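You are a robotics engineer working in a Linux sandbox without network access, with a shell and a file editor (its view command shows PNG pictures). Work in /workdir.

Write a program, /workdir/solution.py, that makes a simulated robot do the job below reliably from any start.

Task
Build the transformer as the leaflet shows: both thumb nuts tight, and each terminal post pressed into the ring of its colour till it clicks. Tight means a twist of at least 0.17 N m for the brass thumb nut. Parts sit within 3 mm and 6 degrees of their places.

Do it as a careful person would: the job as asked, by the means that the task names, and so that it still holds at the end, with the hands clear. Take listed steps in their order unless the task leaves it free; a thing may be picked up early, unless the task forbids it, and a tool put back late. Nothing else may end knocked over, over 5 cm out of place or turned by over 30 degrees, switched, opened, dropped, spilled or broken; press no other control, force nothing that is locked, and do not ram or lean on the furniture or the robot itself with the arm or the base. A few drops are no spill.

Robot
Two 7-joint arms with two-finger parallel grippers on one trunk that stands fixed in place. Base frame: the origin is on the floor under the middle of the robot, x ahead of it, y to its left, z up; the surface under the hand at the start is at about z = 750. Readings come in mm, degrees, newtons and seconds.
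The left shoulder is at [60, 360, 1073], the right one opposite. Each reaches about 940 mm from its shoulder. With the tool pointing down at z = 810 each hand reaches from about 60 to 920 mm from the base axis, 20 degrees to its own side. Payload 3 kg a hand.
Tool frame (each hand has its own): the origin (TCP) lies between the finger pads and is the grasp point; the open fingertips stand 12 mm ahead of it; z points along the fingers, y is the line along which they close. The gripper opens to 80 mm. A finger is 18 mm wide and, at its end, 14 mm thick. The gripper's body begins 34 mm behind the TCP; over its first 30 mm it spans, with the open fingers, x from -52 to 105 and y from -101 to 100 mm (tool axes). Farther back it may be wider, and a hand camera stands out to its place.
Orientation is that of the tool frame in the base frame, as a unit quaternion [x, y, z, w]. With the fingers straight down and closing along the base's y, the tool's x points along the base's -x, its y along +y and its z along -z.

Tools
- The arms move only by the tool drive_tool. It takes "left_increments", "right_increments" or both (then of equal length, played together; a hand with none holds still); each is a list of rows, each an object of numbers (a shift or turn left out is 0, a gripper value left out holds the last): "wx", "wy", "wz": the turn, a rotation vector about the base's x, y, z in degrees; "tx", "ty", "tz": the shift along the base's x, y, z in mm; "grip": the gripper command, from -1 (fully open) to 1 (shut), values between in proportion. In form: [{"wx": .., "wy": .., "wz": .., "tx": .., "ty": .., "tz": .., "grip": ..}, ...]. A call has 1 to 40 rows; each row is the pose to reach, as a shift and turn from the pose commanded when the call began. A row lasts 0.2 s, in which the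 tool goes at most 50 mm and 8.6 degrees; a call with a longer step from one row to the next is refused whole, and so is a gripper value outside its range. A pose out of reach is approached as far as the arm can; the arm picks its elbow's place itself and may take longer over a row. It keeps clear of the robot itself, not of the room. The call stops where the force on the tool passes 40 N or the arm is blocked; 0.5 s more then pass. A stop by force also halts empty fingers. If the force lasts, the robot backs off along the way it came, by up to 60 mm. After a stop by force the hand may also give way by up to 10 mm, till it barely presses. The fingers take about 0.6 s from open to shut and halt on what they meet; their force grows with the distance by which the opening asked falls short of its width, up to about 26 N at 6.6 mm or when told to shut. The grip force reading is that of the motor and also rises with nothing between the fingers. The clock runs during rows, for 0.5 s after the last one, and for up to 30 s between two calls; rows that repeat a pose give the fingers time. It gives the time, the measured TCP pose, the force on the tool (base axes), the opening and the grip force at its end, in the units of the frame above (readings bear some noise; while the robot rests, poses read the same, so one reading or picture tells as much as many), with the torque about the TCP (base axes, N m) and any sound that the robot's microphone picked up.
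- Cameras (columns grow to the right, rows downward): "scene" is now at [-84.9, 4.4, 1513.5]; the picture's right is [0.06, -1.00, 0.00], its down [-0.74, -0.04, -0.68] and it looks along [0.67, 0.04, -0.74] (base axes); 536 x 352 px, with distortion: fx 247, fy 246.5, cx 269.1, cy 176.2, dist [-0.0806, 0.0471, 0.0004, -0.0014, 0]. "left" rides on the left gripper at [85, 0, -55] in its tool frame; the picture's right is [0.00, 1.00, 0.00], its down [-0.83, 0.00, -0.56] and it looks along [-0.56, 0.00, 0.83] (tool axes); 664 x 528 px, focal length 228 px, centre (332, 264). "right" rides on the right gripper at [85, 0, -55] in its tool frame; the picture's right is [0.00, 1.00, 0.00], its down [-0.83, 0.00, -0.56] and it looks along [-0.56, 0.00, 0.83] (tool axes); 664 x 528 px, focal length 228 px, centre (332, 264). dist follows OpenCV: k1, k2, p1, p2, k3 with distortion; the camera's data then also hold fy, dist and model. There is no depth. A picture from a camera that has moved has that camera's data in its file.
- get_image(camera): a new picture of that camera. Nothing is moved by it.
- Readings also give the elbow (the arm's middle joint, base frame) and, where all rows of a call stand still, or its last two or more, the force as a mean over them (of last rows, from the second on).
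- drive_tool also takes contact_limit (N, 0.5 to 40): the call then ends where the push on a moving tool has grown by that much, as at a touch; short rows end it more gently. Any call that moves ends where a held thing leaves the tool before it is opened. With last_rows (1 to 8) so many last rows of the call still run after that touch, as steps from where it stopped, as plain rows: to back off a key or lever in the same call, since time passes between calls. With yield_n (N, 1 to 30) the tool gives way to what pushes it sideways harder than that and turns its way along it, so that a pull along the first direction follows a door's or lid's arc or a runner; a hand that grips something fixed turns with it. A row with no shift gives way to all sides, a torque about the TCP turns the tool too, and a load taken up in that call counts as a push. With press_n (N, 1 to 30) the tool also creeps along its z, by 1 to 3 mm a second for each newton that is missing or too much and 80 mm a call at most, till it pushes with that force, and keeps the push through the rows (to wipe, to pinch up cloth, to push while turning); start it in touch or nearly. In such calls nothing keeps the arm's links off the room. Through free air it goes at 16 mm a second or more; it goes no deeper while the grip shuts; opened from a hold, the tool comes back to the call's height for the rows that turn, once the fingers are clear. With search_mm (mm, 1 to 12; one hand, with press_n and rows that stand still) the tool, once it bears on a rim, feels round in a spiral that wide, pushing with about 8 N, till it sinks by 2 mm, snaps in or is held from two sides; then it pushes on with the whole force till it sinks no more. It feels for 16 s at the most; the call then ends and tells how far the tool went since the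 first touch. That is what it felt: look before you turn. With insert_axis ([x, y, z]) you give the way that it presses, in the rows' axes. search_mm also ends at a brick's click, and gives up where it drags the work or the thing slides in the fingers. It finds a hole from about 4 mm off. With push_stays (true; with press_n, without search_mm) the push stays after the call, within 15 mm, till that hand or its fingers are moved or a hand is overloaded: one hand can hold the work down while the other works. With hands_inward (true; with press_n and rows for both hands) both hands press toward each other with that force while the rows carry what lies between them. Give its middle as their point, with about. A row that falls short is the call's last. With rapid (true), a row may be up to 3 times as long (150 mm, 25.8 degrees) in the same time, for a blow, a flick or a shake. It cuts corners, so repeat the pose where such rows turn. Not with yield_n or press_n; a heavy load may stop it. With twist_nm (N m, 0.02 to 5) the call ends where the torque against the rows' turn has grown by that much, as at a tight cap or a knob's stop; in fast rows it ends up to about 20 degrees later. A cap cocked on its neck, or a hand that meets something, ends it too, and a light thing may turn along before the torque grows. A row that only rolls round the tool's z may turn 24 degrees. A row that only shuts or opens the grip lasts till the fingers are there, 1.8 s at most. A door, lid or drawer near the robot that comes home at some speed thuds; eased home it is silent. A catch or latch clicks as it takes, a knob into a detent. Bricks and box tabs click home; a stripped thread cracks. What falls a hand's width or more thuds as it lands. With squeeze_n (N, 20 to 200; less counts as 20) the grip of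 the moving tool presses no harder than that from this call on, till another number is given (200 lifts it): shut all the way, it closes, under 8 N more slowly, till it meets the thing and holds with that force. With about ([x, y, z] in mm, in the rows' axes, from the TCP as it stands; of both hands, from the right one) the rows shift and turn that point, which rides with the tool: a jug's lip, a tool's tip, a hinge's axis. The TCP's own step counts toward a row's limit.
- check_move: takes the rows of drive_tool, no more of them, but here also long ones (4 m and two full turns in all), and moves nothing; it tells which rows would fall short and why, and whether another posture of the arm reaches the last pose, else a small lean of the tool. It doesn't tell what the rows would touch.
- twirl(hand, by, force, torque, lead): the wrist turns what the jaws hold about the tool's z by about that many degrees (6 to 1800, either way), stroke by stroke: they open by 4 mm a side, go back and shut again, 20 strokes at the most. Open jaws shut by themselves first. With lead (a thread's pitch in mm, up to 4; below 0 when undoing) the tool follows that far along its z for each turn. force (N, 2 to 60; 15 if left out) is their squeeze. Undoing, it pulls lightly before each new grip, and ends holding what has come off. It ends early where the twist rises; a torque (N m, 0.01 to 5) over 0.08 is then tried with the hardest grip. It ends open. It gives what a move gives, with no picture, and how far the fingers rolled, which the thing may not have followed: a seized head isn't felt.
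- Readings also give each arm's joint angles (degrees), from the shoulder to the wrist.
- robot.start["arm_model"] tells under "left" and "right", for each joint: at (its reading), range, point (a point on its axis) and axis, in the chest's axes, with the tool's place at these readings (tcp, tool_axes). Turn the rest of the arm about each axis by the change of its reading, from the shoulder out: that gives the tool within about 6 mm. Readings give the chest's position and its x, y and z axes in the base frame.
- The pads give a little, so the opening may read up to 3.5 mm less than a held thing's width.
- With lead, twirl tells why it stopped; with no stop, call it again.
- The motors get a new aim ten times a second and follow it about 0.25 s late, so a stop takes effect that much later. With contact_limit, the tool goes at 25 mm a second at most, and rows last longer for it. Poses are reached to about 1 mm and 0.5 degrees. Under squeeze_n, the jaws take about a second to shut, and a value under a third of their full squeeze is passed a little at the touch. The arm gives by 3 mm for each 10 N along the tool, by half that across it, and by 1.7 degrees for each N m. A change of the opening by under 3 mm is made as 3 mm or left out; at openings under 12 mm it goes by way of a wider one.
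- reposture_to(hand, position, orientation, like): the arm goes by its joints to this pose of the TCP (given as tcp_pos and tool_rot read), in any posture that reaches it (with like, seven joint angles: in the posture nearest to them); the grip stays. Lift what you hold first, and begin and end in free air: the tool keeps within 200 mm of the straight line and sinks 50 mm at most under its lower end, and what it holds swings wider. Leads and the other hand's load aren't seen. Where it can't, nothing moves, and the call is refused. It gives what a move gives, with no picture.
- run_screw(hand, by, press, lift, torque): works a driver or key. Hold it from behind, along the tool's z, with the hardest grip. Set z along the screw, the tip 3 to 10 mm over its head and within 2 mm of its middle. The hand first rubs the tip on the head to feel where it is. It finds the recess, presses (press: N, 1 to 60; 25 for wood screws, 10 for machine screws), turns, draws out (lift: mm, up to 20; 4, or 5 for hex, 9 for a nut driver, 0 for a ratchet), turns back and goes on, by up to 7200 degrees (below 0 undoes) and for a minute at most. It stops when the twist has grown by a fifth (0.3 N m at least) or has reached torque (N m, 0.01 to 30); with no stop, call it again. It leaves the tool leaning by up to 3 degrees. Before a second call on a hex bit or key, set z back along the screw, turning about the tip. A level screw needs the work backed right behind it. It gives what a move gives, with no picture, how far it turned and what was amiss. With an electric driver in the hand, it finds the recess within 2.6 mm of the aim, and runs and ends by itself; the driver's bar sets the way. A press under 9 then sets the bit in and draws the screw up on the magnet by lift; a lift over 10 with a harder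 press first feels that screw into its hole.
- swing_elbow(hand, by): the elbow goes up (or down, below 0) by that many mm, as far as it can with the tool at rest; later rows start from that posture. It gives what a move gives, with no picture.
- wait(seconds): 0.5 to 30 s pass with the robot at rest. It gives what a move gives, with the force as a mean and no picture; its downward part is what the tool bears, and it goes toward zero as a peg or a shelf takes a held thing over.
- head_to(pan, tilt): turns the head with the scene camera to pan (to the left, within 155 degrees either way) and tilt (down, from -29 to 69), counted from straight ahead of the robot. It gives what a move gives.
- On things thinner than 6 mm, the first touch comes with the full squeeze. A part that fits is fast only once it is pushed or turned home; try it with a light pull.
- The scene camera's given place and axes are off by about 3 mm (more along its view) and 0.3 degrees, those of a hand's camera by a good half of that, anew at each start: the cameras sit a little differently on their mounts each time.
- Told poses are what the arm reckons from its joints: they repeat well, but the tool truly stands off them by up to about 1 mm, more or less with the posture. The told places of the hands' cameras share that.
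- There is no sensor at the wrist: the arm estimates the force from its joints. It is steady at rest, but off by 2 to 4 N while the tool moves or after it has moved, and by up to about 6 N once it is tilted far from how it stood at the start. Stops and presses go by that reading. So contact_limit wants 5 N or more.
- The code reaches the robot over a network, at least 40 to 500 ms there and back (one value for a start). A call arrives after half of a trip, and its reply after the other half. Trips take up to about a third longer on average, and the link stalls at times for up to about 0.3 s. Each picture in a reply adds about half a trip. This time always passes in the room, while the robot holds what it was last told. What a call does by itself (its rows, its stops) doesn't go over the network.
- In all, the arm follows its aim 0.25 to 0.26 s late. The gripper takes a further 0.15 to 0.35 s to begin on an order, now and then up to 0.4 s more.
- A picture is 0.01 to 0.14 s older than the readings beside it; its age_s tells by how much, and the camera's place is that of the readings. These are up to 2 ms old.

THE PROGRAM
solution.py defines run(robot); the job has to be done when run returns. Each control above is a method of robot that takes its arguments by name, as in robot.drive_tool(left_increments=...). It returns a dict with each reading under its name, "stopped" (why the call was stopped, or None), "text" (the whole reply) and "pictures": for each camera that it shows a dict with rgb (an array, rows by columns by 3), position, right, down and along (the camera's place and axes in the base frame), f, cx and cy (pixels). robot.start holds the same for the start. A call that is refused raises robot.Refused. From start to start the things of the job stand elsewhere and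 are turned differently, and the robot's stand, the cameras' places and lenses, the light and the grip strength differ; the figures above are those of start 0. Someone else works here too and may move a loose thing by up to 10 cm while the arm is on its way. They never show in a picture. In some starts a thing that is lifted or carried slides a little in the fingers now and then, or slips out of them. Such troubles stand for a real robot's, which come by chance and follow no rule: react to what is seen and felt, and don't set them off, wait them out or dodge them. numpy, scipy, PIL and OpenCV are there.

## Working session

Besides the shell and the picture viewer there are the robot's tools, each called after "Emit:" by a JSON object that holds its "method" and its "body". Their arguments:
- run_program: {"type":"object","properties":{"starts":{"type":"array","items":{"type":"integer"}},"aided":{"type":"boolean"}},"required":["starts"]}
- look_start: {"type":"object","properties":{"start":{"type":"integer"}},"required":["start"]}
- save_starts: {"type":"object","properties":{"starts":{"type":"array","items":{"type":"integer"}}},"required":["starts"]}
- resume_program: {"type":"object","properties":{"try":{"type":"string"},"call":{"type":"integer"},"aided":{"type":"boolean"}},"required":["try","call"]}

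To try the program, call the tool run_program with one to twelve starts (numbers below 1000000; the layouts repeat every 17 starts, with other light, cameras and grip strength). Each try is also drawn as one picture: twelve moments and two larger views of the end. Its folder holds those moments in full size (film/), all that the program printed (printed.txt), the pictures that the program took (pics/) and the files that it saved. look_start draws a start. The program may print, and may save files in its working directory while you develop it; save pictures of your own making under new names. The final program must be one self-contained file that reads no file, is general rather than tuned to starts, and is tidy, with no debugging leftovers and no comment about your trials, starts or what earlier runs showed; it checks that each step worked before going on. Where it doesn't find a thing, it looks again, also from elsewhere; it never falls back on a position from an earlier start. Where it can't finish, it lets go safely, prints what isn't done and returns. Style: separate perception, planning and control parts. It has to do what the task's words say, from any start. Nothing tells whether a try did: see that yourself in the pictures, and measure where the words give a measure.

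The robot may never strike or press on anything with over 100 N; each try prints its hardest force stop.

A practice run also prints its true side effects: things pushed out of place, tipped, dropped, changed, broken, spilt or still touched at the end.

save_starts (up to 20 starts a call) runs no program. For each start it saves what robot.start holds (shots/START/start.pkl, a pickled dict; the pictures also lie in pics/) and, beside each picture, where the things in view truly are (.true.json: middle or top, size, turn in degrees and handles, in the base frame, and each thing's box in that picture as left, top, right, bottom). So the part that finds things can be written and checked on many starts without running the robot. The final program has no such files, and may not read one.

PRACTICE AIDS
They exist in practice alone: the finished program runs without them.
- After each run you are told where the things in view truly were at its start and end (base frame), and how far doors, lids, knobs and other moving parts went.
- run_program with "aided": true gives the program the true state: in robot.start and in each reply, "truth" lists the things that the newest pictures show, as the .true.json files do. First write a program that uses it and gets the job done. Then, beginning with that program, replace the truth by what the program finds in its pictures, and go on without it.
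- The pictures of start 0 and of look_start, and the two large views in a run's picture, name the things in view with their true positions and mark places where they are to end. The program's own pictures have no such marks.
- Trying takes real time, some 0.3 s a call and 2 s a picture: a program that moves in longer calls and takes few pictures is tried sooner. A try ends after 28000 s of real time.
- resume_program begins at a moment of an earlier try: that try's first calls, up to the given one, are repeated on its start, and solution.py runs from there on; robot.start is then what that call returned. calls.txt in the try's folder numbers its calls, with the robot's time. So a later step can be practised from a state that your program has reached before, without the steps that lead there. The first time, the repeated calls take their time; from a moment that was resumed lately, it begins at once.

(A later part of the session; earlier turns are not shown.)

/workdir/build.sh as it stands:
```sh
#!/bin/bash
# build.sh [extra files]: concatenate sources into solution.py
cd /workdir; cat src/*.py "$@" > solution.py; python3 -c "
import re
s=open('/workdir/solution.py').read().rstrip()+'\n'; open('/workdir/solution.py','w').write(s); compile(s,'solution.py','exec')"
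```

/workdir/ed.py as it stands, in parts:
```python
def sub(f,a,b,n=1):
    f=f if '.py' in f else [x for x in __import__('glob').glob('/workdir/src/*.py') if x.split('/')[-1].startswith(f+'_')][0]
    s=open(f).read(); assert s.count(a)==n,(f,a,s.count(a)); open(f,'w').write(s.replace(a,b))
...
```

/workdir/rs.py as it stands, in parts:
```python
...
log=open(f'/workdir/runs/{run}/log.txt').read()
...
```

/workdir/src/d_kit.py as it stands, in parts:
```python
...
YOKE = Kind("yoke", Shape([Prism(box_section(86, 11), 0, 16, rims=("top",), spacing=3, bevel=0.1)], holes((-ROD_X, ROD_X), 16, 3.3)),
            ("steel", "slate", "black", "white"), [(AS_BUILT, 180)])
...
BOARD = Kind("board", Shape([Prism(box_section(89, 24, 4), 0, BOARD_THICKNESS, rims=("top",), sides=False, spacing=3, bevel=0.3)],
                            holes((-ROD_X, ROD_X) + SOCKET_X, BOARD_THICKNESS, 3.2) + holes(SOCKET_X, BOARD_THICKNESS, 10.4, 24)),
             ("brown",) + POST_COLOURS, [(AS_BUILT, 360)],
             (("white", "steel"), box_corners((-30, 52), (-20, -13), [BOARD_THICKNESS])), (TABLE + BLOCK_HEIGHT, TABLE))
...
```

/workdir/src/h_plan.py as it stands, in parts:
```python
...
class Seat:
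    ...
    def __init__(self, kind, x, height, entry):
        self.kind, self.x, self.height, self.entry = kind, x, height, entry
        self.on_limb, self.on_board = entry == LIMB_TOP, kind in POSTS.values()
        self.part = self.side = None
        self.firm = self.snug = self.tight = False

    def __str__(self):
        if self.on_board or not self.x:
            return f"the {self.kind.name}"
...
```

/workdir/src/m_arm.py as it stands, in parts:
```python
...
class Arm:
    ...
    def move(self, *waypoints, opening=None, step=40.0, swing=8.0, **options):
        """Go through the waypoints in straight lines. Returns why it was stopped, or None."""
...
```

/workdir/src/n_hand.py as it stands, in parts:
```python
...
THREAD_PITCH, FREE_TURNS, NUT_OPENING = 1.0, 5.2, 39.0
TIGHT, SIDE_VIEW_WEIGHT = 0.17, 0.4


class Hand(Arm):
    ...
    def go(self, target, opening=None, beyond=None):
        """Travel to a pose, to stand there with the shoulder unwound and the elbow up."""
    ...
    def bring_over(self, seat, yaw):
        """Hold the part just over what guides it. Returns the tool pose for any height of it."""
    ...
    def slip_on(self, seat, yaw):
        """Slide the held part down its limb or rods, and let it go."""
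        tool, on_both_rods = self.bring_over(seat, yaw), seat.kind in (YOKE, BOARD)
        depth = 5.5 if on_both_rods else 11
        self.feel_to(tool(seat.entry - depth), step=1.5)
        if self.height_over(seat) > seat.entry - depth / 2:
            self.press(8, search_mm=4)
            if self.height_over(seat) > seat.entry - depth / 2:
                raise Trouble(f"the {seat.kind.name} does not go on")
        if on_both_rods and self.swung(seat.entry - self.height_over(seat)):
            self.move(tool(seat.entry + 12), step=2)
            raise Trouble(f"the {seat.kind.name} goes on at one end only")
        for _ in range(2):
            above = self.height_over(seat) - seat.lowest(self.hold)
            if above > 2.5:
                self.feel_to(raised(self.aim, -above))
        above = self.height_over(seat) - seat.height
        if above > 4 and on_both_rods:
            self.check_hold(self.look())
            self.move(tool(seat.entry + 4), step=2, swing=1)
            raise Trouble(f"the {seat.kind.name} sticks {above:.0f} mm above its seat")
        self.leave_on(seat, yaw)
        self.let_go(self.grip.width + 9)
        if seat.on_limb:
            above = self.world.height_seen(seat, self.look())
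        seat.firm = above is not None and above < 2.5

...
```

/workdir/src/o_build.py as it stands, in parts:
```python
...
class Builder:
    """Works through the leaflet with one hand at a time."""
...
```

```bash
cd /workdir && cat > t91.py <<'E'
import re,glob,numpy as np
for r in sorted(glob.glob('runs/0[2-4]*_start*/log.txt')):
    s=open(r).read()
    c=np.array([[float(v) for v in m.split()[:2]] for m in re.findall(r'core True q\S+ \[([^\]]+)\]',s)])
    if len(c)<5: continue
    d=np.linalg.norm(c[-1]-c[0])
    drags=re.findall(r'DRAG to \[[^\]]* (8\d\d\.\d*) *\]',s)
    if d>6 or drags: print(r.split('/')[1], int(r.split('start')[1].split('/')[0])%17, round(d), drags, 'STRESS' in s)
E
python3 t91.py; cat rs.py; grep -n "ADVANCE.*yoke" runs/046_start1778/log.txt | head -6
```

```text
028_start16 16 142 ['875.'] False
031_start1733 16 109 ['875.'] False
040_start1743 9 181 ['875.', '875.', '875.', '875.', '875.', '875.', '875.'] False
040_start1750 16 147 ['875.'] False
040_start1756 5 49 ['822.'] False
045_start1767 16 104 ['875.'] False
046_start1773 5 113 ['822.'] False
# rs.py RUN n : writes resume.py for the state at ADVANCE after #n (n>0: at picture n); prints the call number to resume at
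import sys,pickle,zlib,base64,re
run,n=sys.argv[1],int(sys.argv[2])
S,bare=pickle.load(open(f'/workdir/runs/{run}/states.pkl','rb'))
st=S[-n] if -n in S else S[n]
open('/workdir/resume.py','w').write('\nRESUME = %r\n'%base64.b64encode(zlib.compress(pickle.dumps((n,st,bare)))).decode())
log=open(f'/workdir/runs/{run}/log.txt').read()
t=[m.group(2) for m in re.finditer(r'#(\d+) t(\d+)',log) if int(m.group(1))<=n][-1]; print('time',t)
print([l for l in open(f'/workdir/runs/{run}/calls.txt') if re.search(rf'\b{t}\.\d|\b{int(t)-1}\.[5-9]',l)][:6])
354:ADVANCE after #242 the yoke
371:ADVANCE after #255 the yoke
377:ADVANCE after #259 the yoke
382:ADVANCE after #262 the yoke
424:ADVANCE after #290 the yoke
468:ADVANCE after #320 the yoke
```

```bash
cd /workdir && cat ed.py && python3 - <<'E'
from ed import *
sub('h','''        self.firm = self.snug = self.tight = False

    def __str__''','''        self.firm = self.snug = self.tight = False
        self.misses = 0

    def __str__''')
sub('n','''        """Slide the held part down its limb or rods, and let it go."""
        tool, on_both_rods = self.bring_over(seat, yaw), seat.kind in (YOKE, BOARD)
''','''        """Slide the held part down its limb or rods, and let it go. One that has missed a rod is turned a little."""
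        tool = self.bring_over(seat, yaw + RETRY_TURNS[seat.misses % len(RETRY_TURNS)])
        on_both_rods = seat.kind in (YOKE, BOARD)
''')
sub('n','''            self.move(tool(seat.entry + 12), step=2)
''','''            seat.misses += 1
            self.move(tool(seat.entry + 12), step=2)
''')
sub('n','''TIGHT, SIDE_VIEW_WEIGHT = 0.17, 0.4
''','''TIGHT, SIDE_VIEW_WEIGHT, RETRY_TURNS = 0.17, 0.4, (0.0, 0.7, -0.7)
''')
E
python3 rs.py 046_start1778 262 && ./build.sh dev.py resume.py; grep -n "#26[0-4]" runs/046_start1778/log.txt | cut -c1-120
```

```text
def sub(f,a,b,n=1):
    f=f if '.py' in f else [x for x in __import__('glob').glob('/workdir/src/*.py') if x.split('/')[-1].startswith(f+'_')][0]
    s=open(f).read(); assert s.count(a)==n,(f,a,s.count(a)); open(f,'w').write(s.replace(a,b))
def cut(f,a,b,new):
    "replace from a up to (not including) b; b=None: to the end"
    f=f if '.py' in f else [x for x in __import__('glob').glob('/workdir/src/*.py') if x.split('/')[-1].startswith(f+'_')][0]
    s=open(f).read(); assert s.count(a)==1,(f,a,s.count(a)); i=s.index(a); j=len(s) if b is None else s.index(b,i+1); open(f,'w').write(s[:i]+new+s[j:])
time 471
['261 470.9 s drive_tool\n', '262 471.1 s get_image\n', '263 471.8 s check_move\n']
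379:  #261 t471 l 4r  [774.2 135.9 819.1] F [-0.1 -0.6 -1.2] op 36.0 J 10 55 10 73 -10 53 -76 
380:  #262 image left
382:ADVANCE after #262 the yoke
384:  #264 t473 l 3r  [775.7 143.3 818.8] F [-1.2 -0.5 -1.3] op 36.0 J 9 54 10 73 -10 53 -77 
```

Emit:
{"method": "resume_program", "body": {"try": "runs/046_start1778", "call": 262}}

```text
start 1778: the program ran to its end; ended at 1534 s after 381 calls; force stops 0; side effects: none; picture: runs/047_start1778/film.png
truly, at the start (base frame, mm): transformer core middle [703.0, 6.0, 820.0], turned -86.0 degrees; green spacer middle [503.0, 73.0, 755.0], turned 56.0 degrees; green spacer middle [559.0, 191.0, 755.0], turned 107.0 degrees; bare copper coil middle [684.0, 360.0, 762.0], turned -129.0 degrees; bare copper coil middle [894.0, 278.0, 762.0], turned 27.0 degrees; green spacer middle [665.0, 146.0, 755.0], turned -180.0 degrees; green spacer middle [436.0, 198.0, 755.0], turned 155.0 degrees; taped coil middle [647.0, 238.0, 760.0], turned -141.0 degrees; taped coil middle [786.0, 182.0, 760.0], turned -144.0 degrees; core yoke middle [828.0, 4.0, 758.0], turned -99.0 degrees; porcelain sleeve middle [586.0, 5.0, 757.0], turned -91.0 degrees; porcelain sleeve middle [571.0, -133.0, 757.0], turned 61.0 degrees; terminal board middle [806.0, -281.0, 766.0], turned -98.0 degrees; brass thumb nut middle [549.0, -54.0, 757.0], turned -168.0 degrees; brass thumb nut middle [777.0, -451.0, 757.0], turned 28.0 degrees; green terminal post middle [502.0, -11.0, 757.0], turned -19.0 degrees
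truly, at the end (base frame, mm): transformer core middle [703.0, 6.0, 820.0], turned -86.0 degrees; green spacer middle [700.0, 41.0, 783.0], turned 94.0 degrees; green spacer middle [705.0, -28.0, 783.0], turned 94.0 degrees; bare copper coil middle [701.0, 42.0, 800.0], turned -87.0 degrees; bare copper coil middle [706.0, -29.0, 800.0], turned -176.0 degrees; green spacer middle [704.0, -28.0, 817.0], turned -177.0 degrees; green spacer middle [701.0, 41.0, 817.0], turned -177.0 degrees; taped coil middle [705.0, -29.0, 832.0], turned -177.0 degrees; taped coil middle [701.0, 42.0, 832.0], turned -177.0 degrees; core yoke middle [703.0, 7.0, 853.0], turned -86.0 degrees; porcelain sleeve middle [708.0, -69.0, 868.0], turned -70.0 degrees; terminal board middle [703.0, 6.0, 879.0], turned -87.0 degrees; brass thumb nut middle [698.0, 82.0, 890.0], turned 15.0 degrees; brass thumb nut middle [707.0, -69.0, 890.0], turned 152.0 degrees; green terminal post middle [705.0, -16.0, 888.0], turned -71.0 degrees; black terminal post middle [701.0, 50.0, 888.0], turned 77.0 degrees
The transformer is built: both nuts are tight and all five posts have clicked home.
```

```bash
cd /workdir && grep -E "TAKE.*yoke|swing [0-9]|TROUBLE" runs/047_start1778/log.txt | cut -c1-120; ./build.sh dev.py; cp -r src src_047
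```

```text
TAKE left yoke [775.5 143.9 750. ] 81.8 yaw0 l0.0 s0.0 r0.0 a0 g7 
 swing 1.5 q0.63
 swing 0.2 q0.83
```

```bash
cd /workdir && cat > x8.py <<'E'

_bi2 = Builder.__init__
def _bi3(b, robot):
    _bi2(b, robot)
    for s in b.seats: s.misses = {YOKE: 1, BOARD: 2}.get(s.kind, 0)
Builder.__init__ = _bi3
_sl = Builder.steps_left
def _sl2(b):
    for st in _sl(b):
        if 'nut' in st[0]: return
        yield st
Builder.steps_left = _sl2
E
./build.sh dev.py resume.py x8.py
```

```text
(no output)
```

Emit:
{"method": "resume_program", "body": {"try": "runs/046_start1778", "call": 262}}

```text
start 1778: the program ran to its end; ended at 645 s after 109 calls; force stops 0; side effects: none; picture: runs/048_start1778/film.png
truly, at the start (base frame, mm): transformer core middle [703.0, 6.0, 820.0], turned -86.0 degrees; green spacer middle [503.0, 73.0, 755.0], turned 56.0 degrees; green spacer middle [559.0, 191.0, 755.0], turned 107.0 degrees; bare copper coil middle [684.0, 360.0, 762.0], turned -129.0 degrees; bare copper coil middle [894.0, 278.0, 762.0], turned 27.0 degrees; green spacer middle [665.0, 146.0, 755.0], turned -180.0 degrees; green spacer middle [436.0, 198.0, 755.0], turned 155.0 degrees; taped coil middle [647.0, 238.0, 760.0], turned -141.0 degrees; taped coil middle [786.0, 182.0, 760.0], turned -144.0 degrees; core yoke middle [828.0, 4.0, 758.0], turned -99.0 degrees; porcelain sleeve middle [586.0, 5.0, 757.0], turned -91.0 degrees; porcelain sleeve middle [571.0, -133.0, 757.0], turned 61.0 degrees; terminal board middle [806.0, -281.0, 766.0], turned -98.0 degrees; brass thumb nut middle [549.0, -54.0, 757.0], turned -168.0 degrees; brass thumb nut middle [777.0, -451.0, 757.0], turned 28.0 degrees; green terminal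 post middle [502.0, -11.0, 757.0], turned -19.0 degrees
truly, at the end (base frame, mm): transformer core middle [703.0, 6.0, 820.0], turned -86.0 degrees; green spacer middle [700.0, 41.0, 783.0], turned 94.0 degrees; green spacer middle [705.0, -28.0, 783.0], turned 94.0 degrees; bare copper coil middle [701.0, 42.0, 800.0], turned -87.0 degrees; bare copper coil middle [705.0, -29.0, 800.0], turned -177.0 degrees; green spacer middle [704.0, -28.0, 817.0], turned -177.0 degrees; green spacer middle [701.0, 41.0, 817.0], turned -177.0 degrees; taped coil middle [704.0, -29.0, 832.0], turned -177.0 degrees; taped coil middle [701.0, 42.0, 832.0], turned -177.0 degrees; core yoke middle [703.0, 7.0, 853.0], turned -87.0 degrees; porcelain sleeve middle [708.0, -70.0, 868.0], turned -71.0 degrees; porcelain sleeve middle [698.0, 81.0, 868.0], turned -16.0 degrees; terminal board middle [703.0, 6.0, 879.0], turned -87.0 degrees; brass thumb nut middle [549.0, -54.0, 757.0], turned -168.0 degrees; brass thumb nut middle [777.0, -451.0, 757.0], turned 28.0 degrees; green terminal post middle [502.0, -11.0, 757.0], turned -19.0 degrees
The transformer is built: both nuts are tight and all five posts have clicked home.
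```

```bash
cd /workdir && grep -E "TAKE.*(yoke|board)|OVER x0|swing [0-9]|TROUBLE" runs/048_start1778/log.txt | cut -c1-120; ./build.sh dev.py; tail -3 solution.py | cut -c1-100
```

```text
TAKE left yoke [775.5 143.9 750. ] 81.8 yaw0 l0.0 s0.0 r0.0 a0 g7 
OVER x0 yaw180.7
 swing 4.0 q0.60
TROUBLE the yoke goes on at one end only
TAKE left yoke [614.7 224.  750. ] -149.8 yaw0 l0.0 s0.0 r0.0 a0 g7 
OVER x0 yaw179.3
 swing 1.2 q0.65
TAKE right board [ 806.4 -280.1  762. ] -97.5 yaw0 l0.0 s0.0 r0.0 a0 g7 
OVER x0 yaw-0.7
 swing 0.2 q0.83
    try: _run(_Robot(robot))
    except Exception: _log(traceback.format_exc()); print(traceback.format_exc()[-300:])
    finally: pickle.dump((_STATES, _B[0].world.bench and (_B[0].world.bench.bare, _B[0].world.bench.
```

Emit:
{"method": "run_program", "body": {"starts": [1784,1785,1786,1787,1788,1789,1790,1791,1792,1793,1794,1795]}}

```text
start 1784: the program ran to its end; ended at 1459 s after 580 calls; force stops 0; side effects: none; picture: runs/049_start1784/film.png
truly, at the start (base frame, mm): transformer core middle [698.0, -30.0, 820.0], turned -90.0 degrees; green spacer middle [546.0, -155.0, 755.0], turned 61.0 degrees; green spacer middle [744.0, 232.0, 755.0], turned -39.0 degrees; bare copper coil middle [650.0, 377.0, 762.0], turned 67.0 degrees; bare copper coil middle [811.0, 313.0, 762.0], turned 107.0 degrees; green spacer middle [487.0, 345.0, 755.0], turned -17.0 degrees; green spacer middle [784.0, 115.0, 755.0], turned -36.0 degrees; taped coil middle [505.0, 157.0, 760.0], turned -65.0 degrees; taped coil middle [628.0, 177.0, 760.0], turned 148.0 degrees; core yoke middle [537.0, 16.0, 758.0], turned 153.0 degrees; porcelain sleeve middle [542.0, -446.0, 757.0], turned 2.0 degrees; porcelain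 sleeve middle [638.0, -319.0, 757.0], turned 78.0 degrees; terminal board middle [768.0, -277.0, 766.0], turned -88.0 degrees; brass thumb nut middle [621.0, -253.0, 757.0], turned 135.0 degrees; brass thumb nut middle [636.0, -188.0, 757.0], turned 155.0 degrees; green terminal post middle [597.0, -73.0, 757.0], turned -102.0 degrees
truly, at the end (base frame, mm): transformer core middle [696.0, 125.0, 820.0], turned -91.0 degrees; green spacer middle [695.0, 90.0, 783.0], turned 179.0 degrees; green spacer middle [697.0, 160.0, 783.0], turned -1.0 degrees; bare copper coil middle [695.0, 89.0, 800.0], turned 89.0 degrees; bare copper coil middle [697.0, 161.0, 800.0], turned -1.0 degrees; green spacer middle [695.0, 90.0, 817.0], turned 90.0 degrees; green spacer middle [697.0, 160.0, 817.0], turned -1.0 degrees; taped coil middle [695.0, 90.0, 832.0], turned 0.0 degrees; taped coil middle [697.0, 160.0, 832.0], turned -1.0 degrees; core yoke middle [696.0, 126.0, 853.0], turned 90.0 degrees; porcelain sleeve middle [695.0, 49.0, 868.0], turned 21.0 degrees; terminal board middle [697.0, 126.0, 879.0], turned -91.0 degrees; brass thumb nut middle [695.0, 49.0, 890.0], turned 147.0 degrees; brass thumb nut middle [697.0, 201.0, 890.0], turned 85.0 degrees; green terminal post middle [696.0, 104.0, 888.0], turned -15.0 degrees; black terminal post middle [697.0, 170.0, 888.0], turned -59.0 degrees
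The transformer is built: both nuts are tight and all five posts have clicked home.

start 1785: the program ran to its end; ended at 1397 s after 608 calls; force stops 0; side effects: none; picture: runs/049_start1785/film.png
truly, at the start (base frame, mm): transformer core middle [648.0, 70.0, 820.0], turned -90.0 degrees; green spacer middle [519.0, 54.0, 755.0], turned 163.0 degrees; green spacer middle [604.0, 451.0, 755.0], turned 80.0 degrees; bare copper coil middle [440.0, 293.0, 762.0], turned -12.0 degrees; bare copper coil middle [561.0, 286.0, 762.0], turned -32.0 degrees; green spacer middle [703.0, 446.0, 755.0], turned 32.0 degrees; green spacer middle [552.0, 155.0, 755.0], turned 72.0 degrees; taped coil middle [468.0, 374.0, 760.0], turned -138.0 degrees; taped coil middle [465.0, 172.0, 760.0], turned -140.0 degrees; core yoke middle [765.0, 194.0, 758.0], turned 93.0 degrees; porcelain sleeve middle [585.0, -148.0, 757.0], turned 4.0 degrees; porcelain sleeve middle [531.0, -223.0, 757.0], turned -112.0 degrees; terminal board middle [708.0, -162.0, 766.0], turned -91.0 degrees; brass thumb nut middle [425.0, -211.0, 757.0], turned -24.0 degrees; brass thumb nut middle [782.0, -71.0, 757.0], turned -67.0 degrees; green terminal post middle [737.0, 36.0, 757.0], turned -92.0 degrees
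truly, at the end (base frame, mm): transformer core middle [648.0, 70.0, 820.0], turned -90.0 degrees; green spacer middle [648.0, 35.0, 817.0], turned -90.0 degrees; green spacer middle [648.0, 105.0, 817.0], turned 90.0 degrees; bare copper coil middle [649.0, 35.0, 800.0], turned 90.0 degrees; bare copper coil middle [648.0, 105.0, 800.0], turned 0.0 degrees; green spacer middle [648.0, 105.0, 783.0], turned -90.0 degrees; green spacer middle [648.0, 36.0, 783.0], turned -180.0 degrees; taped coil middle [648.0, 35.0, 832.0], turned 90.0 degrees; taped coil middle [648.0, 105.0, 832.0], turned 90.0 degrees; core yoke middle [648.0, 70.0, 853.0], turned 90.0 degrees; porcelain sleeve middle [649.0, -6.0, 868.0], turned 8.0 degrees; terminal board middle [648.0, 70.0, 879.0], turned -90.0 degrees; brass thumb nut middle [648.0, 146.0, 890.0], turned 60.0 degrees; brass thumb nut middle [648.0, -6.0, 890.0], turned -66.0 degrees; green terminal post middle [649.0, 48.0, 888.0], turned -127.0 degrees; black terminal post middle [648.0, 114.0, 888.0], turned 138.0 degrees
The transformer is built: both nuts are tight and all five posts have clicked home.

start 1786: the program ran to its end; ended at 1312 s after 573 calls; force stops 0; side effects: none; picture: runs/049_start1786/film.png
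truly, at the start (base frame, mm): transformer core middle [748.0, 70.0, 820.0], turned -90.0 degrees; green spacer middle [673.0, 417.0, 755.0], turned -36.0 degrees; green spacer middle [549.0, 48.0, 755.0], turned 120.0 degrees; bare copper coil middle [586.0, 259.0, 762.0], turned -7.0 degrees; bare copper coil middle [818.0, 443.0, 762.0], turned -159.0 degrees; green spacer middle [734.0, 286.0, 755.0], turned -163.0 degrees; green spacer middle [839.0, 304.0, 755.0], turned -150.0 degrees; taped coil middle [625.0, 140.0, 760.0], turned 7.0 degrees; taped coil middle [648.0, 333.0, 760.0], turned 174.0 degrees; core yoke middle [851.0, 122.0, 758.0], turned 107.0 degrees; porcelain sleeve middle [631.0, -143.0, 757.0], turned 164.0 degrees; porcelain sleeve middle [851.0, -38.0, 757.0], turned -67.0 degrees; terminal board middle [814.0, -189.0, 766.0], turned -88.0 degrees; brass thumb nut middle [651.0, -234.0, 757.0], turned -20.0 degrees; brass thumb nut middle [687.0, -94.0, 757.0], turned -38.0 degrees; green terminal post middle [922.0, -173.0, 757.0], turned -91.0 degrees
truly, at the end (base frame, mm): transformer core middle [748.0, 70.0, 820.0], turned -90.0 degrees; green spacer middle [748.0, 105.0, 817.0], turned -90.0 degrees; green spacer middle [748.0, 35.0, 783.0], turned 90.0 degrees; bare copper coil middle [749.0, 36.0, 800.0], turned 90.0 degrees; bare copper coil middle [749.0, 106.0, 800.0], turned 90.0 degrees; green spacer middle [748.0, 105.0, 783.0], turned 90.0 degrees; green spacer middle [749.0, 36.0, 817.0], turned -90.0 degrees; taped coil middle [748.0, 105.0, 832.0], turned -90.0 degrees; taped coil middle [748.0, 36.0, 832.0], turned -90.0 degrees; core yoke middle [749.0, 71.0, 853.0], turned 90.0 degrees; porcelain sleeve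 middle [748.0, -5.0, 868.0], turned 144.0 degrees; terminal board middle [748.0, 71.0, 879.0], turned -90.0 degrees; brass thumb nut middle [748.0, -6.0, 890.0], turned -156.0 degrees; brass thumb nut middle [748.0, 146.0, 890.0], turned 47.0 degrees; green terminal post middle [748.0, 49.0, 888.0], turned -118.0 degrees; black terminal post middle [748.0, 115.0, 888.0], turned 108.0 degrees
The transformer is built: both nuts are tight and all five posts have clicked home.

start 1787: the program ran to its end; ended at 3258 s after 1366 calls; force stops 0; side effects: none; picture: runs/049_start1787/film.png
truly, at the start (base frame, mm): transformer core middle [645.0, 17.0, 820.0], turned -97.0 degrees; green spacer middle [523.0, 65.0, 755.0], turned -45.0 degrees; green spacer middle [464.0, 261.0, 755.0], turned -53.0 degrees; bare copper coil middle [640.0, 342.0, 762.0], turned 124.0 degrees; bare copper coil middle [882.0, 284.0, 762.0], turned 31.0 degrees; green spacer middle [671.0, 426.0, 755.0], turned 68.0 degrees; green spacer middle [704.0, 191.0, 755.0], turned -73.0 degrees; taped coil middle [532.0, 367.0, 760.0], turned 128.0 degrees; taped coil middle [529.0, 161.0, 760.0], turned 56.0 degrees; core yoke middle [752.0, 31.0, 758.0], turned -89.0 degrees; porcelain sleeve middle [604.0, 179.0, 757.0], turned 94.0 degrees; porcelain sleeve middle [465.0, -43.0, 757.0], turned -96.0 degrees; terminal board middle [728.0, -230.0, 766.0], turned -90.0 degrees; brass thumb nut middle [794.0, -350.0, 757.0], turned 99.0 degrees; brass thumb nut middle [484.0, -237.0, 757.0], turned -104.0 degrees; green terminal post middle [743.0, -94.0, 757.0], turned -170.0 degrees
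truly, at the end (base frame, mm): transformer core middle [645.0, 17.0, 820.0], turned -98.0 degrees; green spacer middle [640.0, -17.0, 783.0], turned -98.0 degrees; green spacer middle [649.0, 51.0, 817.0], turned -8.0 degrees; bare copper coil middle [650.0, 51.0, 800.0], turned 82.0 degrees; bare copper coil middle [641.0, -17.0, 800.0], turned 82.0 degrees; green spacer middle [650.0, 51.0, 783.0], turned 82.0 degrees; green spacer middle [641.0, -17.0, 817.0], turned 172.0 degrees; taped coil middle [641.0, -17.0, 832.0], turned 173.0 degrees; taped coil middle [649.0, 51.0, 832.0], turned 82.0 degrees; core yoke middle [645.0, 17.0, 853.0], turned -98.0 degrees; porcelain sleeve middle [635.0, -58.0, 868.0], turned 16.0 degrees; terminal board middle [646.0, 17.0, 879.0], turned -98.0 degrees; brass thumb nut middle [655.0, 92.0, 890.0], turned -170.0 degrees; brass thumb nut middle [635.0, -59.0, 890.0], turned -74.0 degrees; green terminal post middle [614.0, 74.0, 766.0], turned -14.0 degrees; black terminal post middle [651.0, 60.0, 888.0], turned 97.0 degrees
Stopped: there is no way to get at a green post. Not done: put on the green post; put on the blue post

start 1788: the program ran to its end; ended at 1986 s after 730 calls; force stops 0; side effects: none; picture: runs/049_start1788/film.png
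truly, at the start (base frame, mm): transformer core middle [744.0, -94.0, 820.0], turned -88.0 degrees; green spacer middle [574.0, 54.0, 755.0], turned -169.0 degrees; green spacer middle [678.0, 274.0, 755.0], turned 94.0 degrees; bare copper coil middle [818.0, 317.0, 762.0], turned 106.0 degrees; bare copper coil middle [742.0, 84.0, 762.0], turned -135.0 degrees; green spacer middle [492.0, 68.0, 755.0], turned -173.0 degrees; green spacer middle [882.0, 111.0, 755.0], turned -177.0 degrees; taped coil middle [890.0, 202.0, 760.0], turned -67.0 degrees; taped coil middle [726.0, 180.0, 760.0], turned 138.0 degrees; core yoke middle [867.0, -68.0, 758.0], turned -107.0 degrees; porcelain sleeve middle [658.0, -325.0, 757.0], turned 94.0 degrees; porcelain sleeve middle [628.0, -69.0, 757.0], turned 0.0 degrees; terminal board middle [864.0, -338.0, 766.0], turned -87.0 degrees; brass thumb nut middle [864.0, -198.0, 757.0], turned 24.0 degrees; brass thumb nut middle [665.0, -424.0, 757.0], turned 36.0 degrees; green terminal post middle [541.0, -149.0, 757.0], turned 168.0 degrees
truly, at the end (base frame, mm): transformer core middle [745.0, -94.0, 820.0], turned -88.0 degrees; green spacer middle [744.0, -59.0, 783.0], turned 93.0 degrees; green spacer middle [744.0, -58.0, 817.0], turned -88.0 degrees; bare copper coil middle [746.0, -129.0, 800.0], turned 2.0 degrees; bare copper coil middle [744.0, -58.0, 800.0], turned -88.0 degrees; green spacer middle [747.0, -129.0, 783.0], turned 92.0 degrees; green spacer middle [746.0, -129.0, 817.0], turned -88.0 degrees; taped coil middle [746.0, -128.0, 832.0], turned 2.0 degrees; taped coil middle [744.0, -59.0, 832.0], turned -88.0 degrees; core yoke middle [745.0, -93.0, 853.0], turned 92.0 degrees; porcelain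 sleeve middle [747.0, -169.0, 868.0], turned 153.0 degrees; terminal board middle [744.0, -94.0, 879.0], turned -88.0 degrees; brass thumb nut middle [742.0, -18.0, 890.0], turned 91.0 degrees; brass thumb nut middle [747.0, -170.0, 890.0], turned -152.0 degrees; green terminal post middle [745.0, -116.0, 888.0], turned -101.0 degrees; black terminal post middle [743.0, -50.0, 888.0], turned 95.0 degrees
The transformer is built: both nuts are tight and all five posts have clicked home.

start 1789: the program ran to its end; ended at 1717 s after 681 calls; force stops 0; side effects: none; picture: runs/049_start1789/film.png
truly, at the start (base frame, mm): transformer core middle [748.0, 20.0, 820.0], turned -90.0 degrees; green spacer middle [708.0, 179.0, 755.0], turned 31.0 degrees; green spacer middle [648.0, 333.0, 755.0], turned -24.0 degrees; bare copper coil middle [708.0, 255.0, 762.0], turned 1.0 degrees; bare copper coil middle [720.0, 420.0, 762.0], turned -165.0 degrees; green spacer middle [526.0, 217.0, 755.0], turned 58.0 degrees; green spacer middle [767.0, 341.0, 755.0], turned 71.0 degrees; taped coil middle [555.0, 335.0, 760.0], turned -91.0 degrees; taped coil middle [872.0, 251.0, 760.0], turned 145.0 degrees; core yoke middle [873.0, 45.0, 758.0], turned -74.0 degrees; porcelain sleeve middle [941.0, -348.0, 757.0], turned 164.0 degrees; porcelain sleeve middle [522.0, 68.0, 757.0], turned 53.0 degrees; terminal board middle [828.0, -183.0, 766.0], turned -94.0 degrees; brass thumb nut middle [655.0, -41.0, 757.0], turned 92.0 degrees; brass thumb nut middle [773.0, -386.0, 757.0], turned -136.0 degrees; green terminal post middle [634.0, 89.0, 757.0], turned 48.0 degrees
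truly, at the end (base frame, mm): transformer core middle [748.0, 20.0, 820.0], turned -90.0 degrees; green spacer middle [748.0, 55.0, 817.0], turned 0.0 degrees; green spacer middle [748.0, -14.0, 817.0], turned 0.0 degrees; bare copper coil middle [748.0, -15.0, 800.0], turned 90.0 degrees; bare copper coil middle [748.0, 56.0, 800.0], turned 180.0 degrees; green spacer middle [748.0, -15.0, 783.0], turned 180.0 degrees; green spacer middle [748.0, 55.0, 783.0], turned 90.0 degrees; taped coil middle [748.0, 56.0, 832.0], turned 180.0 degrees; taped coil middle [748.0, -14.0, 832.0], turned -180.0 degrees; core yoke middle [748.0, 21.0, 853.0], turned -90.0 degrees; porcelain sleeve middle [747.0, -55.0, 868.0], turned 179.0 degrees; terminal board middle [748.0, 21.0, 879.0], turned -90.0 degrees; brass thumb nut middle [748.0, 96.0, 890.0], turned 41.0 degrees; brass thumb nut middle [747.0, -56.0, 890.0], turned -19.0 degrees; green terminal post middle [747.0, -1.0, 888.0], turned -125.0 degrees; black terminal post middle [748.0, 65.0, 888.0], turned -120.0 degrees
The transformer is built: both nuts are tight and all five posts have clicked home.

start 1790: the program ran to its end; ended at 1458 s after 573 calls; force stops 0; side effects: none; picture: runs/049_start1790/film.png
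truly, at the start (base frame, mm): transformer core middle [693.0, -34.0, 820.0], turned 95.0 degrees; green spacer middle [569.0, 69.0, 755.0], turned 23.0 degrees; green spacer middle [606.0, 299.0, 755.0], turned -148.0 degrees; bare copper coil middle [716.0, 116.0, 762.0], turned -94.0 degrees; bare copper coil middle [684.0, 283.0, 762.0], turned -92.0 degrees; green spacer middle [638.0, 202.0, 755.0], turned 39.0 degrees; green spacer middle [780.0, 250.0, 755.0], turned 50.0 degrees; taped coil middle [800.0, 353.0, 760.0], turned -51.0 degrees; taped coil middle [793.0, -2.0, 760.0], turned 91.0 degrees; core yoke middle [485.0, -16.0, 758.0], turned 90.0 degrees; porcelain sleeve middle [630.0, -271.0, 757.0], turned 133.0 degrees; porcelain sleeve middle [806.0, -137.0, 757.0], turned -60.0 degrees; terminal board middle [789.0, -260.0, 766.0], turned -93.0 degrees; brass thumb nut middle [753.0, -430.0, 757.0], turned -77.0 degrees; brass thumb nut middle [544.0, -295.0, 757.0], turned -115.0 degrees; green terminal post middle [607.0, -358.0, 757.0], turned 82.0 degrees
truly, at the end (base frame, mm): transformer core middle [693.0, -35.0, 820.0], turned 95.0 degrees; green spacer middle [696.0, -69.0, 783.0], turned 95.0 degrees; green spacer middle [696.0, -69.0, 817.0], turned -85.0 degrees; bare copper coil middle [689.0, 0.0, 800.0], turned -85.0 degrees; bare copper coil middle [697.0, -70.0, 800.0], turned 5.0 degrees; green spacer middle [689.0, 0.0, 817.0], turned -85.0 degrees; green spacer middle [690.0, 0.0, 783.0], turned -85.0 degrees; taped coil middle [689.0, -1.0, 832.0], turned 5.0 degrees; taped coil middle [696.0, -70.0, 832.0], turned 5.0 degrees; core yoke middle [693.0, -34.0, 853.0], turned 95.0 degrees; porcelain sleeve middle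 [700.0, -110.0, 868.0], turned -129.0 degrees; terminal board middle [693.0, -34.0, 879.0], turned -84.0 degrees; brass thumb nut middle [686.0, 41.0, 890.0], turned 63.0 degrees; brass thumb nut middle [700.0, -110.0, 890.0], turned -154.0 degrees; green terminal post middle [695.0, -56.0, 888.0], turned -80.0 degrees; black terminal post middle [689.0, 9.0, 888.0], turned 111.0 degrees
The transformer is built: both nuts are tight and all five posts have clicked home.

start 1791: the program ran to its end; ended at 1938 s after 755 calls; force stops 0; side effects: none; picture: runs/049_start1791/film.png
truly, at the start (base frame, mm): transformer core middle [656.0, -142.0, 820.0], turned -89.0 degrees; green spacer middle [432.0, -55.0, 755.0], turned -94.0 degrees; green spacer middle [437.0, 70.0, 755.0], turned 139.0 degrees; bare copper coil middle [682.0, 22.0, 762.0], turned -94.0 degrees; bare copper coil middle [474.0, 252.0, 762.0], turned 156.0 degrees; green spacer middle [593.0, 127.0, 755.0], turned -38.0 degrees; green spacer middle [685.0, 99.0, 755.0], turned 57.0 degrees; taped coil middle [806.0, 171.0, 760.0], turned 138.0 degrees; taped coil middle [555.0, -62.0, 760.0], turned -81.0 degrees; core yoke middle [767.0, -81.0, 758.0], turned -78.0 degrees; porcelain sleeve middle [912.0, -364.0, 757.0], turned -83.0 degrees; porcelain sleeve middle [484.0, -132.0, 757.0], turned 139.0 degrees; terminal board middle [737.0, -351.0, 766.0], turned -79.0 degrees; brass thumb nut middle [429.0, -212.0, 757.0], turned -115.0 degrees; brass thumb nut middle [713.0, -552.0, 757.0], turned -132.0 degrees; green terminal post middle [656.0, -533.0, 757.0], turned 95.0 degrees
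truly, at the end (base frame, mm): transformer core middle [655.0, -141.0, 820.0], turned -90.0 degrees; green spacer middle [655.0, -107.0, 817.0], turned -180.0 degrees; green spacer middle [655.0, -177.0, 817.0], turned -90.0 degrees; bare copper coil middle [655.0, -107.0, 800.0], turned -180.0 degrees; bare copper coil middle [655.0, -177.0, 800.0], turned -90.0 degrees; green spacer middle [656.0, -177.0, 783.0], turned 90.0 degrees; green spacer middle [655.0, -107.0, 783.0], turned 90.0 degrees; taped coil middle [656.0, -177.0, 832.0], turned 0.0 degrees; taped coil middle [655.0, -107.0, 832.0], turned -180.0 degrees; core yoke middle [655.0, -142.0, 853.0], turned -90.0 degrees; porcelain sleeve middle [656.0, -217.0, 868.0], turned 112.0 degrees; terminal board middle [655.0, -142.0, 879.0], turned -90.0 degrees; brass thumb nut middle [655.0, -217.0, 890.0], turned -100.0 degrees; brass thumb nut middle [655.0, -65.0, 890.0], turned 180.0 degrees; green terminal post middle [655.0, -163.0, 888.0], turned -47.0 degrees; black terminal post middle [655.0, -97.0, 888.0], turned 79.0 degrees
The transformer is built: both nuts are tight and all five posts have clicked home.

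start 1792: the program ran to its end; ended at 1582 s after 545 calls; force stops 0; side effects: none; picture: runs/049_start1792/film.png
truly, at the start (base frame, mm): transformer core middle [666.0, -68.0, 820.0], turned -101.0 degrees; green spacer middle [539.0, 204.0, 755.0], turned -65.0 degrees; green spacer middle [485.0, 90.0, 755.0], turned -67.0 degrees; bare copper coil middle [442.0, 188.0, 762.0], turned -15.0 degrees; bare copper coil middle [669.0, 287.0, 762.0], turned -167.0 degrees; green spacer middle [504.0, -135.0, 755.0], turned 174.0 degrees; green spacer middle [550.0, -43.0, 755.0], turned -117.0 degrees; taped coil middle [748.0, 273.0, 760.0], turned 26.0 degrees; taped coil middle [700.0, 116.0, 760.0], turned -167.0 degrees; core yoke middle [762.0, -64.0, 758.0], turned -90.0 degrees; porcelain sleeve middle [434.0, -376.0, 757.0], turned 129.0 degrees; porcelain sleeve middle [415.0, -330.0, 757.0], turned 3.0 degrees; terminal board middle [728.0, -330.0, 766.0], turned -90.0 degrees; brass thumb nut middle [595.0, -266.0, 757.0], turned 48.0 degrees; brass thumb nut middle [803.0, -345.0, 757.0], turned -37.0 degrees; green terminal post middle [754.0, -446.0, 757.0], turned -166.0 degrees
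truly, at the end (base frame, mm): transformer core middle [666.0, -68.0, 820.0], turned -101.0 degrees; green spacer middle [659.0, -102.0, 817.0], turned -11.0 degrees; green spacer middle [660.0, -103.0, 783.0], turned -10.0 degrees; bare copper coil middle [660.0, -103.0, 800.0], turned -100.0 degrees; bare copper coil middle [672.0, -34.0, 800.0], turned 79.0 degrees; green spacer middle [673.0, -34.0, 783.0], turned 79.0 degrees; green spacer middle [672.0, -34.0, 817.0], turned 169.0 degrees; taped coil middle [672.0, -34.0, 832.0], turned -101.0 degrees; taped coil middle [660.0, -102.0, 832.0], turned -101.0 degrees; core yoke middle [666.0, -67.0, 853.0], turned -100.0 degrees; porcelain sleeve middle [653.0, -143.0, 868.0], turned 9.0 degrees; terminal board middle [666.0, -68.0, 879.0], turned -100.0 degrees; brass thumb nut middle [652.0, -143.0, 890.0], turned 54.0 degrees; brass thumb nut middle [680.0, 6.0, 890.0], turned 65.0 degrees; green terminal post middle [662.0, -90.0, 888.0], turned -69.0 degrees; black terminal post middle [674.0, -25.0, 888.0], turned 83.0 degrees
The transformer is built: both nuts are tight and all five posts have clicked home.

start 1793: the program ran to its end; ended at 1526 s after 683 calls; force stops 0; side effects: none; picture: runs/049_start1793/film.png
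truly, at the start (base frame, mm): transformer core middle [648.0, 47.0, 820.0], turned -91.0 degrees; green spacer middle [645.0, 278.0, 755.0], turned -121.0 degrees; green spacer middle [464.0, 350.0, 755.0], turned 102.0 degrees; bare copper coil middle [768.0, 264.0, 762.0], turned 138.0 degrees; bare copper coil middle [679.0, 402.0, 762.0], turned 127.0 degrees; green spacer middle [532.0, 177.0, 755.0], turned -109.0 degrees; green spacer middle [522.0, 13.0, 755.0], turned 95.0 degrees; taped coil middle [587.0, 437.0, 760.0], turned 98.0 degrees; taped coil middle [406.0, 188.0, 760.0], turned -6.0 degrees; core yoke middle [741.0, 110.0, 758.0], turned -89.0 degrees; porcelain sleeve middle [604.0, -119.0, 757.0], turned -172.0 degrees; porcelain sleeve middle [591.0, -206.0, 757.0], turned -5.0 degrees; terminal board middle [712.0, -234.0, 766.0], turned -88.0 degrees; brass thumb nut middle [709.0, -100.0, 757.0], turned 159.0 degrees; brass thumb nut middle [605.0, -375.0, 757.0], turned -92.0 degrees; green terminal post middle [451.0, 17.0, 757.0], turned 36.0 degrees
truly, at the end (base frame, mm): transformer core middle [649.0, 48.0, 820.0], turned -91.0 degrees; green spacer middle [650.0, 82.0, 783.0], turned -91.0 degrees; green spacer middle [649.0, 12.0, 817.0], turned 179.0 degrees; bare copper coil middle [650.0, 83.0, 800.0], turned 89.0 degrees; bare copper coil middle [649.0, 12.0, 800.0], turned 179.0 degrees; green spacer middle [649.0, 13.0, 783.0], turned -1.0 degrees; green spacer middle [650.0, 82.0, 817.0], turned -1.0 degrees; taped coil middle [650.0, 82.0, 832.0], turned 89.0 degrees; taped coil middle [649.0, 12.0, 832.0], turned -1.0 degrees; core yoke middle [650.0, 48.0, 853.0], turned 89.0 degrees; porcelain sleeve middle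 [647.0, -28.0, 868.0], turned 69.0 degrees; terminal board middle [650.0, 47.0, 879.0], turned -91.0 degrees; brass thumb nut middle [651.0, 124.0, 890.0], turned 59.0 degrees; brass thumb nut middle [647.0, -28.0, 890.0], turned 129.0 degrees; green terminal post middle [649.0, 25.0, 888.0], turned -74.0 degrees; black terminal post middle [651.0, 91.0, 888.0], turned -47.0 degrees
The transformer is built: both nuts are tight and all five posts have clicked home.

start 1794: the program ran to its end; ended at 1406 s after 564 calls; force stops 0; side effects: none; picture: runs/049_start1794/film.png
truly, at the start (base frame, mm): transformer core middle [646.0, -30.0, 820.0], turned -89.0 degrees; green spacer middle [451.0, -42.0, 755.0], turned 37.0 degrees; green spacer middle [460.0, 145.0, 755.0], turned 104.0 degrees; bare copper coil middle [645.0, 176.0, 762.0], turned 80.0 degrees; bare copper coil middle [626.0, 319.0, 762.0], turned 63.0 degrees; green spacer middle [548.0, -25.0, 755.0], turned 179.0 degrees; green spacer middle [710.0, 276.0, 755.0], turned -1.0 degrees; taped coil middle [793.0, 279.0, 760.0], turned -179.0 degrees; taped coil middle [745.0, 114.0, 760.0], turned 169.0 degrees; core yoke middle [784.0, -29.0, 758.0], turned -89.0 degrees; porcelain sleeve middle [575.0, -185.0, 757.0], turned 59.0 degrees; porcelain sleeve middle [459.0, -304.0, 757.0], turned 174.0 degrees; terminal board middle [721.0, -286.0, 766.0], turned -90.0 degrees; brass thumb nut middle [845.0, -279.0, 757.0], turned -19.0 degrees; brass thumb nut middle [797.0, -205.0, 757.0], turned 44.0 degrees; green terminal post middle [550.0, -299.0, 757.0], turned 142.0 degrees
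truly, at the end (base frame, mm): transformer core middle [646.0, -30.0, 820.0], turned -89.0 degrees; green spacer middle [647.0, -64.0, 817.0], turned -179.0 degrees; green spacer middle [647.0, -65.0, 783.0], turned 91.0 degrees; bare copper coil middle [646.0, 5.0, 800.0], turned 1.0 degrees; bare copper coil middle [646.0, -64.0, 800.0], turned 91.0 degrees; green spacer middle [646.0, 5.0, 817.0], turned 91.0 degrees; green spacer middle [646.0, 5.0, 783.0], turned -89.0 degrees; taped coil middle [645.0, 6.0, 832.0], turned 91.0 degrees; taped coil middle [647.0, -64.0, 832.0], turned -179.0 degrees; core yoke middle [646.0, -30.0, 853.0], turned -89.0 degrees; porcelain sleeve middle [648.0, -106.0, 868.0], turned -50.0 degrees; terminal board middle [646.0, -30.0, 879.0], turned -88.0 degrees; brass thumb nut middle [648.0, -106.0, 890.0], turned 26.0 degrees; brass thumb nut middle [645.0, 46.0, 890.0], turned 80.0 degrees; green terminal post middle [647.0, -52.0, 888.0], turned -43.0 degrees; black terminal post middle [645.0, 14.0, 888.0], turned 94.0 degrees
The transformer is built: both nuts are tight and all five posts have clicked home.

start 1795: the program ran to its end; ended at 1530 s after 663 calls; force stops 0; side effects: none; picture: runs/049_start1795/film.png
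truly, at the start (base frame, mm): transformer core middle [703.0, 7.0, 820.0], turned -86.0 degrees; green spacer middle [503.0, 73.0, 755.0], turned 56.0 degrees; green spacer middle [559.0, 191.0, 755.0], turned 107.0 degrees; bare copper coil middle [684.0, 360.0, 762.0], turned -129.0 degrees; bare copper coil middle [893.0, 278.0, 762.0], turned 27.0 degrees; green spacer middle [665.0, 147.0, 755.0], turned -180.0 degrees; green spacer middle [436.0, 198.0, 755.0], turned 155.0 degrees; taped coil middle [647.0, 238.0, 760.0], turned -141.0 degrees; taped coil middle [786.0, 183.0, 760.0], turned -144.0 degrees; core yoke middle [828.0, 4.0, 758.0], turned -99.0 degrees; porcelain sleeve middle [586.0, 5.0, 757.0], turned -91.0 degrees; porcelain sleeve middle [571.0, -132.0, 757.0], turned 62.0 degrees; terminal board middle [806.0, -280.0, 766.0], turned -98.0 degrees; brass thumb nut middle [549.0, -54.0, 757.0], turned -168.0 degrees; brass thumb nut middle [777.0, -451.0, 757.0], turned 28.0 degrees; green terminal post middle [502.0, -11.0, 757.0], turned -19.0 degrees
truly, at the end (base frame, mm): transformer core middle [703.0, 7.0, 820.0], turned -87.0 degrees; green spacer middle [701.0, 41.0, 783.0], turned 93.0 degrees; green spacer middle [706.0, -28.0, 783.0], turned -177.0 degrees; bare copper coil middle [702.0, 41.0, 800.0], turned -87.0 degrees; bare copper coil middle [706.0, -29.0, 800.0], turned -177.0 degrees; green spacer middle [702.0, 41.0, 817.0], turned -177.0 degrees; green spacer middle [706.0, -29.0, 817.0], turned -87.0 degrees; taped coil middle [706.0, -29.0, 832.0], turned -177.0 degrees; taped coil middle [702.0, 41.0, 832.0], turned -87.0 degrees; core yoke middle [704.0, 6.0, 853.0], turned -87.0 degrees; porcelain sleeve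 middle [708.0, -69.0, 868.0], turned -25.0 degrees; terminal board middle [704.0, 6.0, 879.0], turned -87.0 degrees; brass thumb nut middle [699.0, 82.0, 890.0], turned -155.0 degrees; brass thumb nut middle [708.0, -69.0, 890.0], turned 153.0 degrees; green terminal post middle [705.0, -16.0, 888.0], turned -41.0 degrees; blue terminal post middle [707.0, -38.0, 888.0], turned -101.0 degrees
The transformer is built: both nuts are tight and all five posts have clicked home.
```

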